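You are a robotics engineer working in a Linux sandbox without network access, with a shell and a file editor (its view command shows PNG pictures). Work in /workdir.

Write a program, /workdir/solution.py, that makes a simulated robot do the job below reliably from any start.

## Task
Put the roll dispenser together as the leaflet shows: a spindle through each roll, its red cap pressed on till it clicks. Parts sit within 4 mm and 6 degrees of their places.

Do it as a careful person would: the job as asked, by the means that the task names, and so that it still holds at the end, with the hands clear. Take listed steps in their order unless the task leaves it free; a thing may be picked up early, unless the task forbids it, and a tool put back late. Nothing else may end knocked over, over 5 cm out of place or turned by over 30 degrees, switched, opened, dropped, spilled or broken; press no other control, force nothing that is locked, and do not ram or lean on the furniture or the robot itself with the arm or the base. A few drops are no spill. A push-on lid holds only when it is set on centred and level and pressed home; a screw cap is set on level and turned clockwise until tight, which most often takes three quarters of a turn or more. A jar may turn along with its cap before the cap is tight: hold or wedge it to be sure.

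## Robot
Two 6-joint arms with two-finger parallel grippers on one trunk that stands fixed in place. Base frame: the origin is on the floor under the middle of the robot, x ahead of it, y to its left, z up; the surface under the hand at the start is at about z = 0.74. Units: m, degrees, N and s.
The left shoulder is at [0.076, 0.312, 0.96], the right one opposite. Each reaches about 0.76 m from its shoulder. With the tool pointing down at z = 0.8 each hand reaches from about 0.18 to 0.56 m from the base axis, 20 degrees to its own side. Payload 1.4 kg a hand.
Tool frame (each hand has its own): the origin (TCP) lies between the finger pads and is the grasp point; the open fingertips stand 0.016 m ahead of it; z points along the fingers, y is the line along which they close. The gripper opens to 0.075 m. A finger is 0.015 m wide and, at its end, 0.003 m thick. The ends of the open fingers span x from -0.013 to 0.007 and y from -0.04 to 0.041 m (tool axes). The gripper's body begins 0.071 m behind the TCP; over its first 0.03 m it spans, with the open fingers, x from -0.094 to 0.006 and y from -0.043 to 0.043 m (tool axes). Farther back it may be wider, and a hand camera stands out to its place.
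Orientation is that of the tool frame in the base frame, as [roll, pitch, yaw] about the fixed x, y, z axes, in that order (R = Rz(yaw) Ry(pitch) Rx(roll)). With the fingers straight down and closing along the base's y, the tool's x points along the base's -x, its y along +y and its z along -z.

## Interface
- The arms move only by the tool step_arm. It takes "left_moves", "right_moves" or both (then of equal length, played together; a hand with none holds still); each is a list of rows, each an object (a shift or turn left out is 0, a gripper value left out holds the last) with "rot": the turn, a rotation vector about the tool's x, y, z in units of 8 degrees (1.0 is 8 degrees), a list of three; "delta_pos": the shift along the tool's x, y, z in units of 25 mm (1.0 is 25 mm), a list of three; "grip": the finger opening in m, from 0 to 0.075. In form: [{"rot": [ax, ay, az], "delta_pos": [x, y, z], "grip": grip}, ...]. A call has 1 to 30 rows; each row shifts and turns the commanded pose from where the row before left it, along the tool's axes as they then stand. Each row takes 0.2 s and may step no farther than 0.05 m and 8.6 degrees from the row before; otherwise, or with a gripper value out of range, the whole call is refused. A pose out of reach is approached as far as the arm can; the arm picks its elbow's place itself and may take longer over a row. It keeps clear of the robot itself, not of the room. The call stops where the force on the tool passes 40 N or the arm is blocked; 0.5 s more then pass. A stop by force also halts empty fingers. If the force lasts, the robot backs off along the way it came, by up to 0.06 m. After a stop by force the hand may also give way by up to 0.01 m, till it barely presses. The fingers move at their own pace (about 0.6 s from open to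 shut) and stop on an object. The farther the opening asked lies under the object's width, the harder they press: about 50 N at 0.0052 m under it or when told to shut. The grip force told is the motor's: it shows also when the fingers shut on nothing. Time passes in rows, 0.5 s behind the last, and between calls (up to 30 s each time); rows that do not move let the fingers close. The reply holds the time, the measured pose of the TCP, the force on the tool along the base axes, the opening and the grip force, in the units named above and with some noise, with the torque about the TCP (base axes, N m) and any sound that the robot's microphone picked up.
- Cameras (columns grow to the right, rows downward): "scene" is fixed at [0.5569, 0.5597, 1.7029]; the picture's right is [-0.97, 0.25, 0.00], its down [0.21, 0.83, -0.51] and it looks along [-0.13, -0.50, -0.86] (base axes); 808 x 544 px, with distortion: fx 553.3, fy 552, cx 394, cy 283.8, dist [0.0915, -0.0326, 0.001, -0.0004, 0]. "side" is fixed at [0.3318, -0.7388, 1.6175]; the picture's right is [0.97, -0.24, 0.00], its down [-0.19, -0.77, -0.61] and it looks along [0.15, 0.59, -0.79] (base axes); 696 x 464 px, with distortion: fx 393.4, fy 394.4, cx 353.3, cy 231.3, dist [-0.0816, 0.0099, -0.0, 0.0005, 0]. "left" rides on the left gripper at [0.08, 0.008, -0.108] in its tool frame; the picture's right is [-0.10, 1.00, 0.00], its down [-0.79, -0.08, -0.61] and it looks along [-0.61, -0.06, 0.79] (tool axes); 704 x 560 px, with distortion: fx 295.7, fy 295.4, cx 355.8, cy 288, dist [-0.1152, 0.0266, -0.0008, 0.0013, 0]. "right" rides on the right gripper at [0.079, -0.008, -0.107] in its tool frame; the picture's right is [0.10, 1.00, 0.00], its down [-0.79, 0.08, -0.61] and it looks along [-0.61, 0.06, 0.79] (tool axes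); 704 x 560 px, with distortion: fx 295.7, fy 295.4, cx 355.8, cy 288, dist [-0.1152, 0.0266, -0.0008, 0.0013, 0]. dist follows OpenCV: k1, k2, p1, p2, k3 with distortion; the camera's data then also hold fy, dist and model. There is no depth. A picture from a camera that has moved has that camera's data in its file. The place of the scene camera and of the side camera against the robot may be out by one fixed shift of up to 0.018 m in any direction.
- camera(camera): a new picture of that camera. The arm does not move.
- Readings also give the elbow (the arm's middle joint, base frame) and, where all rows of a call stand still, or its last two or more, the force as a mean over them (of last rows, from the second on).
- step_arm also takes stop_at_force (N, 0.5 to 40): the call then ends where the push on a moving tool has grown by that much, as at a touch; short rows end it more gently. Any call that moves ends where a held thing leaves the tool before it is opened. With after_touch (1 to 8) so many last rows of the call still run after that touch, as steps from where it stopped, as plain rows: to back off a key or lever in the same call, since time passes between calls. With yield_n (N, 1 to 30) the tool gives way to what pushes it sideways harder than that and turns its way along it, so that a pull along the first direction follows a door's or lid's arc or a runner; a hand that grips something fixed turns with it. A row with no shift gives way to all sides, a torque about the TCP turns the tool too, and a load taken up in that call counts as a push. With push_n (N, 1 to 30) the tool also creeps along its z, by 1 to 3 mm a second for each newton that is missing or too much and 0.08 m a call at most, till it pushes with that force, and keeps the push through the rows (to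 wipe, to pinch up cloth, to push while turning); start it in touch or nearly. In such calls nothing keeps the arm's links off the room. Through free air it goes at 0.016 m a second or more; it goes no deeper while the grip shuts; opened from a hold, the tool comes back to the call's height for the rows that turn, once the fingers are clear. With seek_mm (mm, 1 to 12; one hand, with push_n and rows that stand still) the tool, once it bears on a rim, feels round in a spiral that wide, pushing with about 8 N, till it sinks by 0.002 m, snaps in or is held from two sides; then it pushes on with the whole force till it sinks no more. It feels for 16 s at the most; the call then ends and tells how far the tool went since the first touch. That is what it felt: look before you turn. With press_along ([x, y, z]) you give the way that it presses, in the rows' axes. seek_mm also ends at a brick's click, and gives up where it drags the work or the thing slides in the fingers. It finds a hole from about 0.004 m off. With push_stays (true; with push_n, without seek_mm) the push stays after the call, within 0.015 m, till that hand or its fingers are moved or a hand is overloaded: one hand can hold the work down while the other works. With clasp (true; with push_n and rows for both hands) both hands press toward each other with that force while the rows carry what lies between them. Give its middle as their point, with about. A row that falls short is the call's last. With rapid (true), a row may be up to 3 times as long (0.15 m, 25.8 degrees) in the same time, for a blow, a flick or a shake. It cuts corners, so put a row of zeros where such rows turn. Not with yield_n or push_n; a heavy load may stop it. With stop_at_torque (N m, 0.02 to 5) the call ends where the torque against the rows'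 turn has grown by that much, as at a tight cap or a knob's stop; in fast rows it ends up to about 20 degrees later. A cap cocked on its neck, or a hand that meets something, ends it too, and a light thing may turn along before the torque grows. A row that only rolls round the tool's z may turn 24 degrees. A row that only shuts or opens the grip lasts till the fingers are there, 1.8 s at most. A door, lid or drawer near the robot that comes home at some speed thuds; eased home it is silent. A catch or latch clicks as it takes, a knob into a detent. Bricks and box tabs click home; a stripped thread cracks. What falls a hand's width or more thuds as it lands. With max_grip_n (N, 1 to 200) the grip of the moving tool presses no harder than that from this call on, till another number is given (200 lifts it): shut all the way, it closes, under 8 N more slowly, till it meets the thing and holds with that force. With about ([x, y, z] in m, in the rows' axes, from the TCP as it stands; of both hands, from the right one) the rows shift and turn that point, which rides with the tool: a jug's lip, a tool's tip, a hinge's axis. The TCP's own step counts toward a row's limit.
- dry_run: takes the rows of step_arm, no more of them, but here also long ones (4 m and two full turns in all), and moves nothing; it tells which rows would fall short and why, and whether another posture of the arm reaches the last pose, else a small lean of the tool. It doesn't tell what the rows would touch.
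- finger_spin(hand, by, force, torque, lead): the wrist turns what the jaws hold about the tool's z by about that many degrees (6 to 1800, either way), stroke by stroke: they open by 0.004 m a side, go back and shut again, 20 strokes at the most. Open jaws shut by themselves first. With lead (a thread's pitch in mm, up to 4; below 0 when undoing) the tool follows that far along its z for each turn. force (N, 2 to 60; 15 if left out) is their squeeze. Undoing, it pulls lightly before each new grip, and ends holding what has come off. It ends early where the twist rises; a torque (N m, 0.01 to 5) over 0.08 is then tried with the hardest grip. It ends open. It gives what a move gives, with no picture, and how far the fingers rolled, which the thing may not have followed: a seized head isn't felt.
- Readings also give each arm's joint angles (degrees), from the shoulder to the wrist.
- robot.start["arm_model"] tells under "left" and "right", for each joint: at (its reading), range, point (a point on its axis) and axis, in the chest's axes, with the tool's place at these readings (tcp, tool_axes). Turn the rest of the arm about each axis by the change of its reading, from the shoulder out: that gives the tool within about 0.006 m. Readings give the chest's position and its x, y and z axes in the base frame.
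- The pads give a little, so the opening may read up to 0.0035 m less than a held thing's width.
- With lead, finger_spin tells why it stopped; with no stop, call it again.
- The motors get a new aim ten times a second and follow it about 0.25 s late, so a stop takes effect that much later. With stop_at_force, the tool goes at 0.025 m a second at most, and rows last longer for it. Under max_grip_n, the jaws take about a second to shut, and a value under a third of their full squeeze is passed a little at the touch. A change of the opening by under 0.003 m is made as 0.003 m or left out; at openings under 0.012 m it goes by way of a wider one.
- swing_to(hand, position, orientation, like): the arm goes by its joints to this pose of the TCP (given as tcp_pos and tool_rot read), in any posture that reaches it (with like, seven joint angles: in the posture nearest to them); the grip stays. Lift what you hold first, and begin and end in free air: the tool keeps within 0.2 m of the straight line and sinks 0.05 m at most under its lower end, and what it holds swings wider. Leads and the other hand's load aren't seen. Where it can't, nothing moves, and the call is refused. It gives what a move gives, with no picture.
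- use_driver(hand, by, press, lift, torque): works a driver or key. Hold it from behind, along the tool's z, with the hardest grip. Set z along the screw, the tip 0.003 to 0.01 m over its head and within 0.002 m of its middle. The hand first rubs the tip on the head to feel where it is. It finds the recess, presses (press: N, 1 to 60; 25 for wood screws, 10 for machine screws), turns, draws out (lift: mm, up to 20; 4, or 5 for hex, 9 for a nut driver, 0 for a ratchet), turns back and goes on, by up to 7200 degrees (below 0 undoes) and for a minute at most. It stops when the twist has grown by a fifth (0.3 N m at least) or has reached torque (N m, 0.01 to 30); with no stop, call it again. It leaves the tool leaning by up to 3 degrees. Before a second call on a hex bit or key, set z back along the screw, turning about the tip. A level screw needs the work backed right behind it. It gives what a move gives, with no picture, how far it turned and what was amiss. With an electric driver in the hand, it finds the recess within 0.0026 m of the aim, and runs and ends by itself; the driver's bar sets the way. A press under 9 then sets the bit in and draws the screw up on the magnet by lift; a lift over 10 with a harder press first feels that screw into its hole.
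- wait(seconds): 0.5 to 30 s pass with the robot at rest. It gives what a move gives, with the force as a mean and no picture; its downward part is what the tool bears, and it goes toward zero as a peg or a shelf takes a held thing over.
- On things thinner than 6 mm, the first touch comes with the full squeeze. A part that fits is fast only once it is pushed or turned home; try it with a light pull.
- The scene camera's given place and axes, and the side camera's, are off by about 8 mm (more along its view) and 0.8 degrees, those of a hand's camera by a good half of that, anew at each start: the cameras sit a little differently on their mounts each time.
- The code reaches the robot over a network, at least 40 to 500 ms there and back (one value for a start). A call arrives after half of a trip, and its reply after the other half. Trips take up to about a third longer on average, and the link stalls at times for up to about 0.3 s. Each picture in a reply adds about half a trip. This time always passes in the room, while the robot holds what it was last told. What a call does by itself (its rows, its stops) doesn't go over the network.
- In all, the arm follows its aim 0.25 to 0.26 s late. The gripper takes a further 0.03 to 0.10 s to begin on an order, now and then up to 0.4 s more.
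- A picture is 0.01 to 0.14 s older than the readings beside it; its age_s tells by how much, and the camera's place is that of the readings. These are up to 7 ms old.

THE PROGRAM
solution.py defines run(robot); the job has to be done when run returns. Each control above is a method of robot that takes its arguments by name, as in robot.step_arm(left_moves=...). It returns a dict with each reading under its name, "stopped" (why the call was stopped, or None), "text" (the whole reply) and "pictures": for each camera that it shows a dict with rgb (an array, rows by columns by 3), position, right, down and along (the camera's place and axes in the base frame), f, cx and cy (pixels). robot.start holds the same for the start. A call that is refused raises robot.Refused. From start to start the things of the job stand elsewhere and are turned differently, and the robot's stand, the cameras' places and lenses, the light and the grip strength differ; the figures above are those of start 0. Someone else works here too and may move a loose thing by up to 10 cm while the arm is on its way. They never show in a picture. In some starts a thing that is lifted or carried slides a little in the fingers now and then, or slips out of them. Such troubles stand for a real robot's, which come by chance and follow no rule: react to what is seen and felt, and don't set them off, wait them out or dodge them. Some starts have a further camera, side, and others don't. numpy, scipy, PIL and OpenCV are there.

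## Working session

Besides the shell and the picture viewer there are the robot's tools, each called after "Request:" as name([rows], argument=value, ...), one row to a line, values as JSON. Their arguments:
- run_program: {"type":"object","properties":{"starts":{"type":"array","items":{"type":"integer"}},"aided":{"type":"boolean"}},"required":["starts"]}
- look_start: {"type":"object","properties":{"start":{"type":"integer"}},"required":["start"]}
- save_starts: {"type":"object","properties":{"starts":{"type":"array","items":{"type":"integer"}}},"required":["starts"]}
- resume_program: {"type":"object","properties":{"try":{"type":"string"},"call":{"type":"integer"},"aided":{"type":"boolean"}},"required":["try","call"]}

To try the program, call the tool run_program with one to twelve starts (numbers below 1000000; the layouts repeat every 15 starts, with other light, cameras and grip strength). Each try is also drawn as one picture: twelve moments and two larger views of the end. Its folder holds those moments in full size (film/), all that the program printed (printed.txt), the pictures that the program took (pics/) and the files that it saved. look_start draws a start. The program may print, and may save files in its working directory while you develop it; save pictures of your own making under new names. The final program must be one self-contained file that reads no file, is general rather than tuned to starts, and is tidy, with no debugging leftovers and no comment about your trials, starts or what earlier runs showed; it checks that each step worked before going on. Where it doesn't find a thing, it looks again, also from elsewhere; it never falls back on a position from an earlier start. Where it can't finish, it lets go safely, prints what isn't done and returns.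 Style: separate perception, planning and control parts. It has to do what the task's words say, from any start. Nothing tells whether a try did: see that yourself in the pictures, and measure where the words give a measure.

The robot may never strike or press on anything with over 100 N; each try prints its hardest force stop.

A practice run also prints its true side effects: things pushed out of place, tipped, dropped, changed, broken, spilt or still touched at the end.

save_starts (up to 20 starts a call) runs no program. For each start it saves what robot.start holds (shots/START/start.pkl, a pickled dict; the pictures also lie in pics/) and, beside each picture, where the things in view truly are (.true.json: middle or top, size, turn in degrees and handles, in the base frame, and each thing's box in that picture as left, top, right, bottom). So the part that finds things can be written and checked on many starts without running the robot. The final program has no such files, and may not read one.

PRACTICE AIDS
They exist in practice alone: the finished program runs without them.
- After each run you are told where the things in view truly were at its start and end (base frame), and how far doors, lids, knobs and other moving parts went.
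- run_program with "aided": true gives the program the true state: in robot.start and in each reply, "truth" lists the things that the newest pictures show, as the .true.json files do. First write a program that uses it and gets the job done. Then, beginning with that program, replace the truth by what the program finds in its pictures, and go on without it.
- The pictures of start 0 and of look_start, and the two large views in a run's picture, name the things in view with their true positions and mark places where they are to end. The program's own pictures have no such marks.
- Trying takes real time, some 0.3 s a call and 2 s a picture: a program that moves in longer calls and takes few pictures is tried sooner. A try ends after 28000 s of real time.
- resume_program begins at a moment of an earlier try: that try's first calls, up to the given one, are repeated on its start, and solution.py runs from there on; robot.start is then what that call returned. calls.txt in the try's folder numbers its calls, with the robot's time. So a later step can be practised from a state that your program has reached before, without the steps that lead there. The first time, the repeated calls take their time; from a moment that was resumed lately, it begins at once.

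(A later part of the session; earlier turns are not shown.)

Request:
run_program(starts=[1210,223,224,225,226,227,228,229,230,231,232,233], aided=true)

```text
start 1210: the program ran to its end; ended at 641 s after 409 calls; force stops 0; side effects: none; picture: runs/047_start1210/film.png
truly, at the start (base frame, m): dispenser frame middle [0.453, 0.291, 0.769], turned -1.0 degrees; baking paper refill middle [0.514, 0.548, 0.762], turned -84.0 degrees; cling film refill middle [0.685, 0.565, 0.762], turned 178.0 degrees; food bag refill middle [0.371, 0.569, 0.762], turned 38.0 degrees; spindle middle [0.331, 0.006, 0.761], turned -15.0 degrees; spindle middle [0.389, -0.01, 0.761], turned -15.0 degrees; spindle middle [0.447, -0.025, 0.761], turned -15.0 degrees; guide bar middle [0.616, -0.249, 0.751], turned -17.0 degrees; end cap middle [0.331, 0.69, 0.754], turned 30.0 degrees; end cap middle [0.521, 0.765, 0.754], turned -18.0 degrees; end cap middle [0.597, 0.634, 0.754], turned -19.0 degrees; spindle rest middle [0.391, 0.001, 0.752], turned -105.0 degrees
truly, at the end (base frame, m): dispenser frame middle [0.355, 0.339, 0.769], turned -91.0 degrees; baking paper refill middle [0.312, 0.339, 0.776], turned 89.0 degrees; cling film refill middle [0.372, 0.34, 0.776], turned 89.0 degrees; food bag refill middle [0.432, 0.339, 0.776], turned 89.0 degrees; spindle middle [0.312, 0.335, 0.776], turned -1.0 degrees; spindle middle [0.372, 0.335, 0.776], turned 179.0 degrees; spindle middle [0.432, 0.334, 0.776], turned 179.0 degrees; guide bar middle [0.267, 0.341, 0.765], turned 89.0 degrees; end cap middle [0.433, 0.465, 0.776], turned -1.0 degrees; end cap middle [0.313, 0.466, 0.776], turned -1.0 degrees; end cap middle [0.373, 0.466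, 0.776], turned -1.0 degrees; foil sample middle [0.298, -0.499, 0.751], turned -2.0 degrees; paper sample middle [0.473, -0.504, 0.751], turned 3.0 degrees; sample box inner wall middle [0.388, -0.619, 0.741], turned to -0.0 degrees (shut 90.0, open 0.0); sample box right front ear middle [0.251, -0.682, 0.741], turned to -0.0 degrees (shut 90.0, open 0.0); sample box wall top middle [0.388, -0.65, 0.741], turned to -0.0 degrees (shut 90.0, open 0.0)
truly, parts that move: sample box inner wall turns from 90 (shut) to 0 (open) degrees: -0 at the start, -0 to -0 on the way, -0 at the end; sample box right front ear turns from 90 (shut) to 0 (open) degrees: -0 at the start, -0 to -0 on the way, -0 at the end; sample box wall top turns from 90 (shut) to 0 (open) degrees: -0 at the start, -0 to -0 on the way, -0 at the end; sample box front wall turns from 90 (shut) to 0 (open) degrees: -0 at the start, -0 to -0 on the way, -0 at the end; sample box left front ear turns from 90 (shut) to 0 (open) degrees: -0 at the start, -0 to -0 on the way, -0 at the end
The dispenser is put together.

start 223: the program ran to its end; ended at 565 s after 377 calls; force stops 0; side effects: none; picture: runs/047_start223/film.png
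truly, at the start (base frame, m): dispenser frame middle [0.57, 0.047, 0.769], turned -91.0 degrees; baking paper refill middle [0.576, 0.29, 0.762], turned -94.0 degrees; cling film refill middle [0.656, 0.28, 0.762], turned -84.0 degrees; food bag refill middle [0.39, 0.283, 0.762], turned -6.0 degrees; spindle middle [0.392, -0.279, 0.761], turned 26.0 degrees; spindle middle [0.446, -0.254, 0.761], turned 26.0 degrees; spindle middle [0.501, -0.228, 0.761], turned 26.0 degrees; guide bar middle [0.67, -0.483, 0.751], turned -2.0 degrees; end cap middle [0.478, 0.421, 0.754], turned 9.0 degrees; end cap middle [0.514, 0.507, 0.754], turned -2.0 degrees; end cap middle [0.44, 0.347, 0.754], turned -19.0 degrees; spindle rest middle [0.441, -0.244, 0.752], turned -64.0 degrees; foil sample middle [0.348, -0.749, 0.751], turned -2.0 degrees
truly, at the end (base frame, m): dispenser frame middle [0.386, 0.094, 0.769], turned -78.0 degrees; baking paper refill middle [0.344, 0.086, 0.776], turned 102.0 degrees; cling film refill middle [0.402, 0.099, 0.776], turned 102.0 degrees; food bag refill middle [0.461, 0.109, 0.776], turned -78.0 degrees; spindle middle [0.461, 0.106, 0.776], turned 12.0 degrees; spindle middle [0.343, 0.081, 0.776], turned 12.0 degrees; spindle middle [0.403, 0.094, 0.776], turned 12.0 degrees; guide bar middle [0.299, 0.076, 0.765], turned 102.0 degrees; end cap middle [0.376, 0.222, 0.776], turned 12.0 degrees; end cap middle [0.316, 0.209, 0.776], turned 12.0 degrees; end cap middle [0.433, 0.234, 0.776], turned 12.0 degrees; spindle rest middle [0.441, -0.244, 0.752], turned -64.0 degrees; foil sample middle [0.348, -0.749, 0.751], turned -2.0 degrees
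truly, parts that move: sample box inner wall turns from 90 (shut) to 0 (open) degrees: -0 at the start, -0 to -0 on the way, -0 at the end
The dispenser is put together.

start 224: the program ran to its end; ended at 299 s after 128 calls; force stops 0; side effects: none; picture: runs/047_start224/film.png
truly, at the start (base frame, m): dispenser frame middle [0.553, -0.21, 0.769], turned -97.0 degrees; baking paper refill middle [0.493, 0.047, 0.762], turned -107.0 degrees; cling film refill middle [0.694, 0.127, 0.762], turned -113.0 degrees; food bag refill middle [0.34, -0.191, 0.762], turned -67.0 degrees; spindle middle [0.41, -0.535, 0.761], turned 30.0 degrees; spindle middle [0.462, -0.504, 0.761], turned 30.0 degrees; spindle middle [0.514, -0.474, 0.761], turned 30.0 degrees; guide bar middle [0.525, -0.737, 0.751], turned 20.0 degrees; end cap middle [0.427, 0.182, 0.754], turned 27.0 degrees; end cap middle [0.484, 0.297, 0.754], turned 29.0 degrees; end cap middle [0.397, 0.096, 0.754], turned -15.0 degrees; red label screen middle [0.457, 0.575, 0.746], turned -85.0 degrees; spindle rest middle [0.456, -0.495, 0.752], turned -60.0 degrees; yellow label screen middle [0.542, 0.597, 0.746], turned -93.0 degrees
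truly, at the end (base frame, m): dispenser frame middle [0.339, -0.138, 0.769], turned -77.0 degrees; baking paper refill middle [0.481, 0.079, 0.762], turned -109.0 degrees; cling film refill middle [0.834, 0.069, 0.762], turned -112.0 degrees; food bag refill middle [0.413, -0.121, 0.776], turned 103.0 degrees; spindle middle [0.41, -0.535, 0.761], turned 30.0 degrees; spindle middle [0.462, -0.504, 0.761], turned 30.0 degrees; spindle middle [0.514, -0.474, 0.761], turned 30.0 degrees; guide bar middle [0.525, -0.737, 0.751], turned 20.0 degrees; end cap middle [0.427, 0.182, 0.754], turned 27.0 degrees; end cap middle [0.484, 0.297, 0.754], turned 29.0 degrees; end cap middle [0.397, 0.096, 0.754], turned -15.0 degrees; spindle rest middle [0.456, -0.495, 0.752], turned -60.0 degrees; red label screen middle [0.457, 0.575, 0.746], turned -85.0 degrees; yellow label screen middle [0.542, 0.597, 0.746], turned -93.0 degrees
Setback Trouble('the white roll is no longer in the left hand') call 70
Setback Trouble('the white roll is out of reach') call 80
Setback Trouble('the white roll is out of reach') call 89
Setback Trouble('the white roll is out of reach') call 98
Setback Trouble('the white roll is out of reach') call 107
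Setback Trouble('the white roll is out of reach') call 116
Not done: laying in the white roll, laying in the brown roll, fitting spindle 1, fitting spindle 2, fitting spindle 3, fitting cap 1, fitting cap 2, fitting cap 3, fitting the guide bar

start 225: the program ran to its end; ended at 637 s after 467 calls; force stops 0; side effects: none; picture: runs/047_start225/film.png
truly, at the start (base frame, m): dispenser frame middle [0.329, 0.037, 0.769], turned -177.0 degrees; baking paper refill middle [0.369, 0.314, 0.762], turned -93.0 degrees; cling film refill middle [0.723, 0.286, 0.762], turned 14.0 degrees; food bag refill middle [0.569, -0.042, 0.762], turned 27.0 degrees; spindle middle [0.414, -0.312, 0.761], turned 3.0 degrees; spindle middle [0.474, -0.309, 0.761], turned 3.0 degrees; spindle middle [0.534, -0.306, 0.761], turned 3.0 degrees; guide bar middle [0.509, -0.533, 0.751], turned 171.0 degrees; end cap middle [0.521, 0.275, 0.754], turned 19.0 degrees; end cap middle [0.437, 0.347, 0.754], turned -22.0 degrees; end cap middle [0.567, 0.385, 0.754], turned -16.0 degrees; spindle rest middle [0.473, -0.298, 0.752], turned -87.0 degrees
truly, at the end (base frame, m): dispenser frame middle [0.403, 0.037, 0.769], turned -83.0 degrees; baking paper refill middle [0.36, 0.032, 0.776], turned 97.0 degrees; cling film refill middle [0.419, 0.039, 0.776], turned -83.0 degrees; food bag refill middle [0.479, 0.047, 0.776], turned -83.0 degrees; spindle middle [0.419, 0.035, 0.776], turned -173.0 degrees; spindle middle [0.479, 0.042, 0.776], turned -173.0 degrees; spindle middle [0.36, 0.028, 0.776], turned 7.0 degrees; guide bar middle [0.315, 0.027, 0.765], turned -83.0 degrees; end cap middle [0.404, 0.165, 0.776], turned 7.0 degrees; end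 cap middle [0.463, 0.172, 0.776], turned 7.0 degrees; end cap middle [0.344, 0.158, 0.776], turned 7.0 degrees; spindle rest middle [0.476, -0.298, 0.752], turned -88.0 degrees; foil sample middle [0.298, -0.799, 0.751], turned -2.0 degrees
The dispenser is put together.

start 226: the program ran to its end; ended at 597 s after 407 calls; force stops 0; side effects: none; picture: runs/047_start226/film.png
truly, at the start (base frame, m): dispenser frame middle [0.512, 0.25, 0.769], turned -85.0 degrees; baking paper refill middle [0.25, 0.682, 0.762], turned -90.0 degrees; cling film refill middle [0.271, 0.342, 0.762], turned 72.0 degrees; food bag refill middle [0.561, 0.514, 0.762], turned -73.0 degrees; spindle middle [0.299, -0.072, 0.761], turned 32.0 degrees; spindle middle [0.35, -0.04, 0.761], turned 32.0 degrees; spindle middle [0.401, -0.008, 0.761], turned 32.0 degrees; guide bar middle [0.511, -0.253, 0.751], turned -14.0 degrees; end cap middle [0.378, 0.642, 0.754], turned 11.0 degrees; end cap middle [0.5, 0.701, 0.754], turned -4.0 degrees; end cap middle [0.444, 0.674, 0.754], turned -19.0 degrees; spindle rest middle [0.344, -0.031, 0.752], turned -58.0 degrees
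truly, at the end (base frame, m): dispenser frame middle [0.456, 0.306, 0.769], turned -108.0 degrees; baking paper refill middle [0.414, 0.32, 0.776], turned 72.0 degrees; cling film refill middle [0.472, 0.301, 0.776], turned -107.0 degrees; food bag refill middle [0.529, 0.284, 0.776], turned 72.0 degrees; spindle middle [0.528, 0.278, 0.776], turned 162.0 degrees; spindle middle [0.471, 0.297, 0.776], turned 162.0 degrees; spindle middle [0.413, 0.315, 0.776], turned -18.0 degrees; guide bar middle [0.371, 0.334, 0.765], turned 72.0 degrees; end cap middle [0.453, 0.44, 0.776], turned -18.0 degrees; end cap middle [0.511, 0.422, 0.776], turned -18.0 degrees; end cap middle [0.568, 0.403, 0.776], turned 162.0 degrees; foil sample middle [0.248, -0.549, 0.751], turned -2.0 degrees; paper sample middle [0.423, -0.554, 0.751], turned 3.0 degrees; sample box inner wall middle [0.338, -0.669, 0.741], turned to -0.0 degrees (shut 90.0, open 0.0); sample box wall top middle [0.338, -0.7, 0.741], turned to -0.0 degrees (shut 90.0, open 0.0); sample box front wall middle [0.338, -0.731, 0.741], turned to -0.0 degrees (shut 90.0, open 0.0)
truly, parts that move: sample box inner wall turns from 90 (shut) to 0 (open) degrees: -0 at the start, -0 to -0 on the way, -0 at the end; sample box wall top turns from 90 (shut) to 0 (open) degrees: -0 at the start, -0 to -0 on the way, -0 at the end; sample box front wall turns from 90 (shut) to 0 (open) degrees: -0 at the start, -0 to -0 on the way, -0 at the end
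The dispenser is put together.

start 227: the program ran to its end; ended at 498 s after 316 calls; force stops 0; side effects: none; picture: runs/047_start227/film.png
truly, at the start (base frame, m): dispenser frame middle [0.553, -0.029, 0.769], turned -92.0 degrees; baking paper refill middle [0.525, 0.208, 0.762], turned -81.0 degrees; cling film refill middle [0.623, 0.236, 0.762], turned -83.0 degrees; food bag refill middle [0.371, 0.251, 0.762], turned -165.0 degrees; spindle middle [0.435, -0.303, 0.761], turned -9.0 degrees; spindle middle [0.494, -0.312, 0.761], turned -9.0 degrees; spindle middle [0.554, -0.322, 0.761], turned -9.0 degrees; guide bar middle [0.625, -0.56, 0.751], turned -145.0 degrees; end cap middle [0.426, 0.34, 0.754], turned -4.0 degrees; end cap middle [0.352, 0.467, 0.754], turned 13.0 degrees; end cap middle [0.479, 0.381, 0.754], turned -37.0 degrees; spindle rest middle [0.496, -0.301, 0.752], turned -99.0 degrees; red label screen middle [0.457, 0.775, 0.746], turned -85.0 degrees
truly, at the end (base frame, m): dispenser frame middle [0.358, 0.035, 0.769], turned -85.0 degrees; baking paper refill middle [0.315, 0.032, 0.776], turned 95.0 degrees; cling film refill middle [0.373, 0.037, 0.776], turned 95.0 degrees; food bag refill middle [0.435, 0.043, 0.776], turned 95.0 degrees; spindle middle [0.314, 0.027, 0.776], turned 5.0 degrees; spindle middle [0.374, 0.033, 0.776], turned 5.0 degrees; spindle middle [0.434, 0.039, 0.776], turned 5.0 degrees; guide bar middle [0.269, 0.028, 0.765], turned -85.0 degrees; end cap middle [0.302, 0.158, 0.776], turned 5.0 degrees; end cap middle [0.422, 0.169, 0.776], turned 5.0 degrees; end cap middle [0.362, 0.163, 0.776], turned 5.0 degrees; spindle rest middle [0.496, -0.301,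 0.752], turned -99.0 degrees; foil sample middle [0.298, -0.799, 0.751], turned -2.0 degrees
truly, parts that move: sample box inner wall turns from 90 (shut) to 0 (open) degrees: -0 at the start, -0 to -0 on the way, -0 at the end; sample box left front ear turns from 90 (shut) to 0 (open) degrees: -0 at the start, -0 to -0 on the way, -0 at the end
The dispenser is put together.

start 228: the program ran to its end; ended at 535 s after 361 calls; force stops 0; side effects: none; picture: runs/047_start228/film.png
truly, at the start (base frame, m): dispenser frame middle [0.506, 0.087, 0.769], turned -82.0 degrees; baking paper refill middle [0.491, 0.339, 0.762], turned -90.0 degrees; cling film refill middle [0.724, 0.385, 0.762], turned 4.0 degrees; food bag refill middle [0.351, 0.334, 0.762], turned 161.0 degrees; spindle middle [0.437, -0.209, 0.761], turned 2.0 degrees; spindle middle [0.497, -0.207, 0.761], turned 2.0 degrees; spindle middle [0.557, -0.205, 0.761], turned 2.0 degrees; guide bar middle [0.723, -0.259, 0.751], turned -79.0 degrees; end cap middle [0.44, 0.494, 0.754], turned -30.0 degrees; end cap middle [0.472, 0.552, 0.754], turned 35.0 degrees; end cap middle [0.603, 0.529, 0.754], turned -7.0 degrees; spindle rest middle [0.496, -0.196, 0.752], turned -88.0 degrees; foil sample middle [0.298, -0.699, 0.751], turned -2.0 degrees; paper sample middle [0.473, -0.704, 0.751], turned 3.0 degrees
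truly, at the end (base frame, m): dispenser frame middle [0.358, 0.126, 0.769], turned -82.0 degrees; baking paper refill middle [0.314, 0.12, 0.776], turned 98.0 degrees; cling film refill middle [0.374, 0.129, 0.776], turned -82.0 degrees; food bag refill middle [0.434, 0.137, 0.776], turned 98.0 degrees; spindle middle [0.434, 0.132, 0.776], turned 8.0 degrees; spindle middle [0.374, 0.124, 0.776], turned 8.0 degrees; spindle middle [0.315, 0.116, 0.776], turned 8.0 degrees; guide bar middle [0.27, 0.114, 0.765], turned 98.0 degrees; end cap middle [0.356, 0.254, 0.776], turned 8.0 degrees; end cap middle [0.416, 0.262, 0.776], turned 8.0 degrees; end cap middle [0.297, 0.245, 0.776], turned -172.0 degrees; foil sample middle [0.298, -0.699, 0.751], turned -2.0 degrees; spindle rest middle [0.497, -0.196, 0.752], turned -88.0 degrees; paper sample middle [0.473, -0.704, 0.751], turned 3.0 degrees
The dispenser is put together.

start 229: the program ran to its end; ended at 541 s after 369 calls; force stops 0; side effects: none; picture: runs/047_start229/film.png
truly, at the start (base frame, m): dispenser frame middle [0.493, -0.258, 0.769], turned -93.0 degrees; baking paper refill middle [0.507, -0.023, 0.762], turned -89.0 degrees; cling film refill middle [0.711, 0.067, 0.762], turned -25.0 degrees; food bag refill middle [0.256, -0.202, 0.762], turned -96.0 degrees; spindle middle [0.441, -0.524, 0.761], turned -4.0 degrees; spindle middle [0.501, -0.528, 0.761], turned -4.0 degrees; spindle middle [0.561, -0.532, 0.761], turned -4.0 degrees; guide bar middle [0.291, -0.575, 0.751], turned -58.0 degrees; end cap middle [0.324, 0.133, 0.754], turned 26.0 degrees; end cap middle [0.359, 0.228, 0.754], turned 25.0 degrees; end cap middle [0.458, 0.16, 0.754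], turned 2.0 degrees; red label screen middle [0.407, 0.525, 0.746], turned -85.0 degrees; yellow label screen middle [0.492, 0.547, 0.746], turned -93.0 degrees; spindle rest middle [0.501, -0.517, 0.752], turned -94.0 degrees
truly, at the end (base frame, m): dispenser frame middle [0.342, -0.178, 0.769], turned -103.0 degrees; baking paper refill middle [0.299, -0.168, 0.776], turned -103.0 degrees; cling film refill middle [0.358, -0.181, 0.776], turned -103.0 degrees; food bag refill middle [0.416, -0.195, 0.776], turned -103.0 degrees; spindle middle [0.415, -0.199, 0.776], turned -13.0 degrees; spindle middle [0.356, -0.185, 0.776], turned -13.0 degrees; spindle middle [0.299, -0.172, 0.776], turned -13.0 degrees; guide bar middle [0.256, -0.157, 0.765], turned 77.0 degrees; end cap middle [0.444, -0.071, 0.776], turned -13.0 degrees; end cap middle [0.386, -0.058, 0.776], turned -13.0 degrees; end cap middle [0.329, -0.044, 0.776], turned -13.0 degrees; red label screen middle [0.407, 0.525, 0.746], turned -85.0 degrees; yellow label screen middle [0.492, 0.547, 0.746], turned -93.0 degrees; spindle rest middle [0.502, -0.518, 0.752], turned -94.0 degrees
The dispenser is put together.

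start 230: the program ran to its end; ended at 677 s after 421 calls; force stops 0; side effects: none; picture: runs/047_start230/film.png
truly, at the start (base frame, m): dispenser frame middle [0.359, -0.227, 0.769], turned 93.0 degrees; baking paper refill middle [0.553, -0.114, 0.762], turned -92.0 degrees; cling film refill middle [0.62, -0.061, 0.762], turned -91.0 degrees; food bag refill middle [0.466, 0.202, 0.762], turned -178.0 degrees; spindle middle [0.351, -0.517, 0.761], turned -24.0 degrees; spindle middle [0.406, -0.541, 0.761], turned -24.0 degrees; spindle middle [0.461, -0.566, 0.761], turned -24.0 degrees; guide bar middle [0.542, -0.806, 0.751], turned 177.0 degrees; end cap middle [0.345, 0.057, 0.754], turned -23.0 degrees; end cap middle [0.445, 0.137, 0.754], turned 17.0 degrees; end cap middle [0.571, 0.088, 0.754], turned -6.0 degrees; red label screen middle [0.457, 0.475, 0.746], turned -85.0 degrees; spindle rest middle [0.41, -0.531, 0.752], turned -114.0 degrees; yellow label screen middle [0.542, 0.497, 0.746], turned -93.0 degrees
truly, at the end (base frame, m): dispenser frame middle [0.339, -0.179, 0.769], turned -71.0 degrees; baking paper refill middle [0.296, -0.193, 0.776], turned 109.0 degrees; cling film refill middle [0.353, -0.173, 0.776], turned 109.0 degrees; food bag refill middle [0.409, -0.154, 0.776], turned 109.0 degrees; spindle middle [0.298, -0.198, 0.776], turned 19.0 degrees; spindle middle [0.355, -0.178, 0.776], turned -161.0 degrees; spindle middle [0.412, -0.159, 0.776], turned -161.0 degrees; guide bar middle [0.254, -0.209, 0.765], turned -71.0 degrees; end cap middle [0.313, -0.054, 0.776], turned 19.0 degrees; end cap middle [0.37, -0.035, 0.776], turned 19.0 degrees; end cap middle [0.256, -0.074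, 0.776], turned 19.0 degrees; spindle rest middle [0.409, -0.531, 0.752], turned -114.0 degrees; red label screen middle [0.457, 0.475, 0.746], turned -85.0 degrees; yellow label screen middle [0.542, 0.497, 0.746], turned -93.0 degrees
Setback Trouble('the right hand did not get hold of the green roll') call 150
Setback Trouble('the right hand did not get hold of the green roll') call 258
The dispenser is put together.

start 231: the program ran to its end; ended at 586 s after 420 calls; force stops 0; side effects: none; picture: runs/047_start231/film.png
truly, at the start (base frame, m): dispenser frame middle [0.53, 0.171, 0.769], turned -94.0 degrees; baking paper refill middle [0.519, 0.413, 0.762], turned -86.0 degrees; cling film refill middle [0.676, 0.454, 0.762], turned -53.0 degrees; food bag refill middle [0.32, 0.315, 0.762], turned 86.0 degrees; spindle middle [0.401, -0.125, 0.761], turned 8.0 degrees; spindle middle [0.461, -0.117, 0.761], turned 8.0 degrees; spindle middle [0.52, -0.109, 0.761], turned 8.0 degrees; guide bar middle [0.643, -0.167, 0.751], turned -91.0 degrees; end cap middle [0.321, 0.555, 0.754], turned -22.0 degrees; end cap middle [0.321, 0.619, 0.754], turned 15.0 degrees; end cap middle [0.5, 0.619, 0.754], turned 30.0 degrees; foil sample middle [0.298, -0.599, 0.751], turned -2.0 degrees; paper sample middle [0.473, -0.604, 0.751], turned 3.0 degrees; spindle rest middle [0.459, -0.106, 0.752], turned -82.0 degrees; sample box inner wall middle [0.388, -0.719, 0.741], turned to -0.0 degrees (shut 90.0, open 0.0); sample box wall top middle [0.388, -0.75, 0.741], turned to -0.0 degrees (shut 90.0, open 0.0)
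truly, at the end (base frame, m): dispenser frame middle [0.332, 0.218, 0.769], turned -77.0 degrees; baking paper refill middle [0.289, 0.209, 0.776], turned -77.0 degrees; cling film refill middle [0.348, 0.22, 0.776], turned 103.0 degrees; food bag refill middle [0.407, 0.233, 0.776], turned -77.0 degrees; spindle middle [0.29, 0.204, 0.776], turned 13.0 degrees; spindle middle [0.407, 0.23, 0.776], turned 13.0 degrees; spindle middle [0.349, 0.217, 0.776], turned 13.0 degrees; guide bar middle [0.245, 0.197, 0.765], turned -77.0 degrees; end cap middle [0.32, 0.344, 0.776], turned 13.0 degrees; end cap middle [0.378, 0.358, 0.776], turned 13.0 degrees; end cap middle [0.261, 0.331, 0.776], turned 13.0 degrees; foil sample middle [0.298, -0.599, 0.751], turned -2.0 degrees; paper sample middle [0.473, -0.604, 0.751], turned 3.0 degrees; sample box inner wall middle [0.388, -0.719, 0.741], turned to -0.0 degrees (shut 90.0, open 0.0); sample box wall top middle [0.388, -0.75, 0.741], turned to -0.0 degrees (shut 90.0, open 0.0); sample box right front ear middle [0.251, -0.782, 0.741], turned to -0.0 degrees (shut 90.0, open 0.0)
truly, parts that move: sample box inner wall turns from 90 (shut) to 0 (open) degrees: -0 at the start, -0 to -0 on the way, -0 at the end; sample box wall top turns from 90 (shut) to 0 (open) degrees: -0 at the start, -0 to -0 on the way, -0 at the end; sample box right front ear turns from 90 (shut) to 0 (open) degrees: -0 at the start, -0 to -0 on the way, -0 at the end
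The dispenser is put together.

start 232: the program ran to its end; ended at 548 s after 399 calls; force stops 0; side effects: none; picture: runs/047_start232/film.png
truly, at the start (base frame, m): dispenser frame middle [0.534, 0.027, 0.769], turned -89.0 degrees; baking paper refill middle [0.553, 0.294, 0.762], turned -73.0 degrees; cling film refill middle [0.713, 0.355, 0.762], turned 105.0 degrees; food bag refill middle [0.419, 0.291, 0.762], turned -111.0 degrees; spindle middle [0.45, -0.252, 0.761], turned 2.0 degrees; spindle middle [0.51, -0.25, 0.761], turned 2.0 degrees; spindle middle [0.57, -0.248, 0.761], turned 2.0 degrees; guide bar middle [0.426, -0.439, 0.751], turned -4.0 degrees; end cap middle [0.39, 0.435, 0.754], turned -7.0 degrees; end cap middle [0.443, 0.444, 0.754], turned 10.0 degrees; end cap middle [0.611, 0.448, 0.754], turned 16.0 degrees; spindle rest middle [0.509, -0.239, 0.752], turned -88.0 degrees; foil sample middle [0.348, -0.749, 0.751], turned -2.0 degrees
truly, at the end (base frame, m): dispenser frame middle [0.411, 0.107, 0.769], turned -73.0 degrees; baking paper refill middle [0.37, 0.094, 0.776], turned 107.0 degrees; cling film refill middle [0.427, 0.111, 0.776], turned -72.0 degrees; food bag refill middle [0.484, 0.13, 0.776], turned 107.0 degrees; spindle middle [0.37, 0.09, 0.776], turned 17.0 degrees; spindle middle [0.427, 0.108, 0.776], turned -163.0 degrees; spindle middle [0.484, 0.126, 0.776], turned -163.0 degrees; guide bar middle [0.326, 0.081, 0.765], turned 107.0 degrees; end cap middle [0.445, 0.251, 0.776], turned 17.0 degrees; end cap middle [0.388, 0.233, 0.776], turned 17.0 degrees; end cap middle [0.331, 0.215, 0.776], turned 17.0 degrees; spindle rest middle [0.509, -0.239, 0.752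], turned -88.0 degrees; foil sample middle [0.348, -0.749, 0.751], turned -2.0 degrees
truly, parts that move: sample box inner wall turns from 90 (shut) to 0 (open) degrees: -0 at the start, -0 to -0 on the way, -0 at the end
The dispenser is put together.

start 233: the program ran to its end; ended at 712 s after 460 calls; force stops 0; side effects: none; picture: runs/047_start233/film.png
truly, at the start (base frame, m): dispenser frame middle [0.545, 0.224, 0.769], turned 93.0 degrees; baking paper refill middle [0.258, 0.46, 0.762], turned -85.0 degrees; cling film refill middle [0.637, 0.514, 0.762], turned 4.0 degrees; food bag refill middle [0.358, 0.303, 0.762], turned -103.0 degrees; spindle middle [0.383, -0.034, 0.761], turned -31.0 degrees; spindle middle [0.435, -0.065, 0.761], turned -31.0 degrees; spindle middle [0.486, -0.096, 0.761], turned -31.0 degrees; guide bar middle [0.635, -0.317, 0.751], turned 23.0 degrees; end cap middle [0.514, 0.628, 0.754], turned -15.0 degrees; end cap middle [0.452, 0.619, 0.754], turned 19.0 degrees; end cap middle [0.398, 0.606, 0.754], turned 23.0 degrees; spindle rest middle [0.44, -0.055, 0.752], turned -121.0 degrees
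truly, at the end (base frame, m): dispenser frame middle [0.384, 0.303, 0.769], turned -89.0 degrees; baking paper refill middle [0.339, 0.303, 0.776], turned 90.0 degrees; cling film refill middle [0.4, 0.303, 0.776], turned -90.0 degrees; food bag refill middle [0.46, 0.306, 0.776], turned 90.0 degrees; spindle middle [0.4, 0.299, 0.776], turned 1.0 degrees; spindle middle [0.34, 0.298, 0.776], turned 1.0 degrees; spindle middle [0.459, 0.299, 0.776], turned -180.0 degrees; guide bar middle [0.295, 0.302, 0.765], turned 90.0 degrees; end cap middle [0.338, 0.429, 0.776], turned 1.0 degrees; end cap middle [0.398, 0.43, 0.776], turned 1.0 degrees; end cap middle [0.458, 0.43, 0.776], turned 1.0 degrees; foil sample middle [0.298, -0.599, 0.751], turned -2.0 degrees; paper sample middle [0.473, -0.604, 0.751], turned 3.0 degrees; sample box inner wall middle [0.388, -0.719, 0.741], turned to -0.0 degrees (shut 90.0, open 0.0); sample box wall top middle [0.388, -0.75, 0.741], turned to -0.0 degrees (shut 90.0, open 0.0); sample box right front ear middle [0.251, -0.782, 0.741], turned to -0.0 degrees (shut 90.0, open 0.0)
truly, parts that move: sample box inner wall turns from 90 (shut) to 0 (open) degrees: -0 at the start, -0 to -0 on the way, -0 at the end; sample box wall top turns from 90 (shut) to 0 (open) degrees: -0 at the start, -0 to -0 on the way, -0 at the end; sample box right front ear turns from 90 (shut) to 0 (open) degrees: -0 at the start, -0 to -0 on the way, -0 at the end
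Setback Trouble('the frame cannot be slid to its site') call 43
The dispenser is put together.
```

```bash
cd /workdir; python3 chk.py 047 | cut -c1-40; grep -n "" runs/047_start224/trace.txt | sed -n '66,100p' | cut -c1-200; echo; grep -n -B12 "TROUBLE" runs/047_start230/trace.txt | cut -c1-190
```

```text
047_start1210 n 10 worst 1.6 | baki 0.4,
047_start223 n 10 worst 1.7 | baki -0.9,
047_start224 n 10 worst 640.9 | baki -18
047_start225 n 10 worst 1.1 | baki -0.2,
047_start226 n 10 worst 1.3 | baki -0.5,
047_start227 n 10 worst 1.7 | baki -1.0,
047_start228 n 10 worst 0.9 | baki -0.1,
047_start229 n 10 worst 1.2 | baki -0.0,
047_start230 n 10 worst 2.1 | baki -0.5,
047_start231 n 10 worst 2.1 | baki -0.8,
047_start232 n 10 worst 1.1 | baki 0.2,1
047_start233 n 10 worst 2.0 | baki -0.6,
66:  62 t116 let_go>back_off>line R n5 at[ 419 -115  844] F[-1  0 -1] w53.8 lead[ 0  0 -1  1  0  0] push0   
67:63 LOOK right by confirm 0.6s frame:8,4,0/0 green:9,4,-1/0 brown:8,7,0/1
68:==== seat_roll(1,) after call 63 t116
69:  64 t120 approach>go>travel L n14 at[655 129 825] F[-4  1  1] w58.0 lead[ 0  1 -1  0  0  0] push0   
70:65 LOOK left by confirm 0.3s white:9,7,0/0
71:  66 t122 close_in>descend>line L n3 at[680 133 798] F[-5  0  0] w58.0 lead[0 0 0 0 0 0] push0   
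72:  67 t124 close_in>descend>line L n4 at[698 133 774] F[-7  1  1] w58.0 lead[ 0  0 -1  1  0  0] push0   
73:  68 t126 take>close_in>grip L n1 at[698 132 773] F[-3  1  0] w44.3 lead[ 0  0 -1  1  0  0] push0   
74:  70 t130 fetch>lift>line L n5 at[697 133 829] F[ 6 -2 -1] w6.7 lead[0 0 0 0 0 0] push0   
75:TROUBLE Trouble('the white roll is no longer in the left hand') ['attempt', 'method', 'seat_roll', 'fetch', 'lift', 'line', 'play', 'play', 'check_loads']
76:  71 t131 attempt>empty_hand>exert L n1 at[698 132 832] F[-3  1  1] w0.0 lead[0 0 1 0 0 0] push0   
77:  72 t132 attempt>empty_hand>exert R n1 at[ 419 -115  845] F[-1  0  0] w53.8 lead[ 0  0 -1  1  0  0] push0   
78:  73 t136 park>retire>travel L n15 at[271 422 969] F[0 0 0] w0.0 lead[0 0 0 0 0 0] push0   
79:  74 t139 park>retire>travel R n14 at[ 270 -422  968] F[ 3 -1  1] w53.8 lead[ 0  0 -1  1  0  0] push0   
80:75 LOOK scene by take_stock 2.1s frame:8,4,0/0 rest:11,2,1/1 green:8,4,-1/0 white:10,9,0/0 brown:7,6,0/1 bar:13,2,0/1 s2:11,2,1/0 s3:11,3,2/1 c1:6,7,0/-2 c2:7,6,0/-3 c3:7,5,0/0
81:76 LOOK side by take_stock 0.8s rest:11,2,1/1 white:9,8,0/0 brown:7,6,0/1 bar:13,2,0/1 s1:11,3,0/1 s2:11,3,1/1 s3:11,3,2/1 c1:7,7,0/-2 c2:7,6,0/-3 c3:7,5,0/0
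82:==== look_for_fallen('white roll',) after call 76 t139
83:77 LOOK scene by look_from_afar 2.2s frame:8,3,0/0 rest:11,2,1/1 green:9,4,-1/0 white:10,9,0/0 brown:7,6,0/1 bar:13,2,0/1 s2:10,3,1/0 s3:11,3,2/1 c1:7,7,0/-2 c2:7,6,0/-3 c3:7,5,0/0
84:78 LOOK side by look_from_afar 0.8s rest:11,2,1/1 white:9,9,0/0 brown:7,6,0/1 bar:13,2,0/1 s1:11,3,0/1 s2:10,3,1/1 s3:11,4,2/1 c1:7,7,0/-2 c2:7,6,0/-3 c3:7,5,0/0
85:  79 t151 look_at>go>travel L n19 at[523 149 959] F[-2  2 -1] w74.9 lead[ 0  1 -1  1  0  0] push0   
86:80 LOOK left by look_at 6.3s frame:8,4,0/0 white:10,8,0/0 brown:7,6,0/1 c1:7,7,0/-2 c2:7,7,0/-3 c3:7,5,0/0
87:==== seat_roll(1,) after call 80 t151
88:TROUBLE Trouble('the white roll is out of reach') ['attempt', 'method', 'seat_roll', 'fetch', 'shift', 'hook']
89:  81 t163 attempt>empty_hand>exert L n1 at[525 148 958] F[ 0  1 -1] w74.9 lead[0 0 0 0 0 0] push0   
90:  82 t164 attempt>empty_hand>exert R n1 at[ 270 -422  967] F[1 0 0] w53.8 lead[ 0  0 -1  1  0  0] push0   
91:  83 t168 park>retire>travel L n19 at[274 421 974] F[0 1 0] w74.9 lead[ 1 -1  2 -1 -1  0] push0   
92:84 LOOK scene by take_stock 0.6s frame:8,3,0/0 rest:11,3,1/1 green:9,4,-1/0 white:10,8,-1/0 brown:7,6,0/1 bar:13,2,0/1 s1:10,4,0/1 s2:10,3,1/0 s3:11,3,2/1 c1:7,7,0/-2 c2:7,7,0/-3 c3:7,5,0/0
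93:85 LOOK side by take_stock 0.8s rest:11,3,1/1 white:9,8,0/0 brown:7,6,0/1 bar:13,2,0/1 s1:11,4,0/1 s2:10,3,1/1 s3:11,4,2/1 c1:7,7,0/-2 c2:7,7,0/-3 c3:7,5,0/0
94:==== look_for_fallen('white roll',) after call 85 t168
95:86 LOOK scene by look_from_afar 0.7s frame:8,3,0/0 rest:11,3,1/1 green:9,4,0/0 white:10,8,0/0 brown:7,6,0/1 bar:13,2,0/1 s1:10,4,-1/1 s2:10,3,1/0 s3:11,3,2/1 c1:7,7,0/-2 c2:7,7,0/-3 c3:7,5,0/0
96:87 LOOK side by look_from_afar 0.8s rest:11,3,1/1 white:9,8,0/0 brown:7,6,0/1 bar:13,2,0/1 s1:11,4,-1/1 s2:10,3,1/1 s3:11,4,2/1 c1:7,7,0/-2 c2:7,7,0/-3 c3:7,5,0/0
97:  88 t177 look_at>go>travel L n18 at[525 152 961] F[-4  2 -1] w74.9 lead[ 0  0  0  0  1 -1] push0   
98:89 LOOK left by look_at 5.1s frame:8,3,0/0 white:10,8,0/0 brown:7,6,0/1 c1:7,7,0/-2 c2:7,7,0/-3 c3:7,5,0/0
99:==== seat_roll(1,) after call 89 t177
100:TROUBLE Trouble('the white roll is out of reach') ['attempt', 'method', 'seat_roll', 'fetch', 'shift', 'hook']

147-  140 t256 method>adjust>line R n2 at[ 305 -196  783] F[0 0 0] w43.7 lead[ 0  0  0 -1  0  1] push0 on frame [-90.1 -43.5  35.8] [ 89.9 -43.5  35.1]  
148-  141 t257 leave>let_go>grip R n1 at[ 305 -197  783] F[-1  0  0] w53.8 lead[ 0  0  0 -1  0  0] push0   
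149-  142 t258 let_go>back_off>line R n5 at[ 305 -198  848] F[0 1 0] w53.8 lead[0 0 0 0 0 0] push0   
150-143 LOOK right by confirm 0.7s frame:7,-2,0/-1 green:8,-3,-1/-1 white:8,-3,0/-1 brown:8,-3,-1/-1 s1:7,-3,0/0
151-==== adjust('green roll', 0) after call 143 t258
152-  144 t261 approach>go>travel R n4 at[ 419 -159  852] F[-3 -1  0] w53.8 lead[ 0  1 -1  1  0  0] push0   
153-145 LOOK right by confirm 0.7s frame:7,-1,0/0 green:8,-2,-1/0 white:7,-3,0/0 brown:7,-2,-1/-1
154-  146 t263 close_in>descend>line R n3 at[ 420 -159  816] F[0 0 0] w53.8 lead[0 1 0 0 0 0] push0   
155-  147 t265 close_in>descend>line R n3 at[ 420 -160  783] F[0 0 1] w53.8 lead[0 1 0 0 0 1] push0   
156-  148 t266 take>close_in>grip R n1 at[ 420 -160  781] F[2 0 0] w47.8 lead[0 0 0 0 0 0] push0   
157-  149 t267 close_in>let_go>grip R n1 at[ 420 -161  781] F[2 0 0] w53.8 lead[0 0 0 0 0 0] push0   
158-  150 t269 let_go>back_off>line R n5 at[ 419 -160  846] F[ 1  0 -1] w53.8 lead[0 0 0 0 0 0] push0   
159:TROUBLE Trouble('the right hand did not get hold of the green roll') ['attempt', 'method', 'adjust', 'take', 'close_in']
--
261-  248 t414 leave>let_go>grip R n1 at[ 460 -278  781] F[ 0 -1  1] w41.9 lead[0 0 0 2 1 0] push0   
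262-  249 t416 let_go>back_off>line R n5 at[ 437 -289  842] F[ 1  0 -2] w41.9 lead[-1  0  0  0  0  1] push0   
263-250 LOOK right by confirm 0.8s frame:9,-2,0/-1 rest:6,-3,0/-1 green:9,-3,0/-1 white:9,-2,0/0 brown:9,-2,0/-1 s1:8,-2,-1/0 s2:9,-3,-1/179 s3:9,-3,0/179
264-==== adjust('green roll', 0) after call 250 t416
265-  251 t422 park>retire>travel L n21 at[279 419 966] F[2 1 0] w74.6 lead[ 1 -2  1  1  0  0] push0   
266-  252 t424 approach>go>travel R n4 at[ 420 -151  856] F[-3 -1  0] w52.8 lead[ 0  0  1 -1 -1  0] push0   
267-253 LOOK right by confirm 1.1s frame:8,-2,0/-1 green:9,-3,0/-1 white:9,-3,0/0 brown:8,-2,0/-1 s3:10,-4,-1/179
268-  254 t427 close_in>descend>line R n4 at[ 416 -153  815] F[0 0 1] w52.8 lead[ 0  1  0 -1 -1  0] push0   
269-  255 t428 close_in>descend>line R n3 at[ 418 -152  783] F[ 1 -1  2] w52.8 lead[ 0  1  0 -1 -1  0] push0   
270-  256 t429 take>close_in>grip R n1 at[ 418 -153  781] F[-2 -1 -1] w47.8 lead[ 0  0  1 -1 -1  0] push0   
271-  257 t431 close_in>let_go>grip R n1 at[ 417 -153  781] F[0 0 0] w52.8 lead[ 0  0  1 -1  0  0] push0   
272-  258 t432 let_go>back_off>line R n5 at[ 419 -150  845] F[ 1  0 -2] w52.8 lead[ 0 -1  1  0  0  0] push0   
273:TROUBLE Trouble('the right hand did not get hold of the green roll') ['attempt', 'method', 'adjust', 'take', 'close_in']
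```

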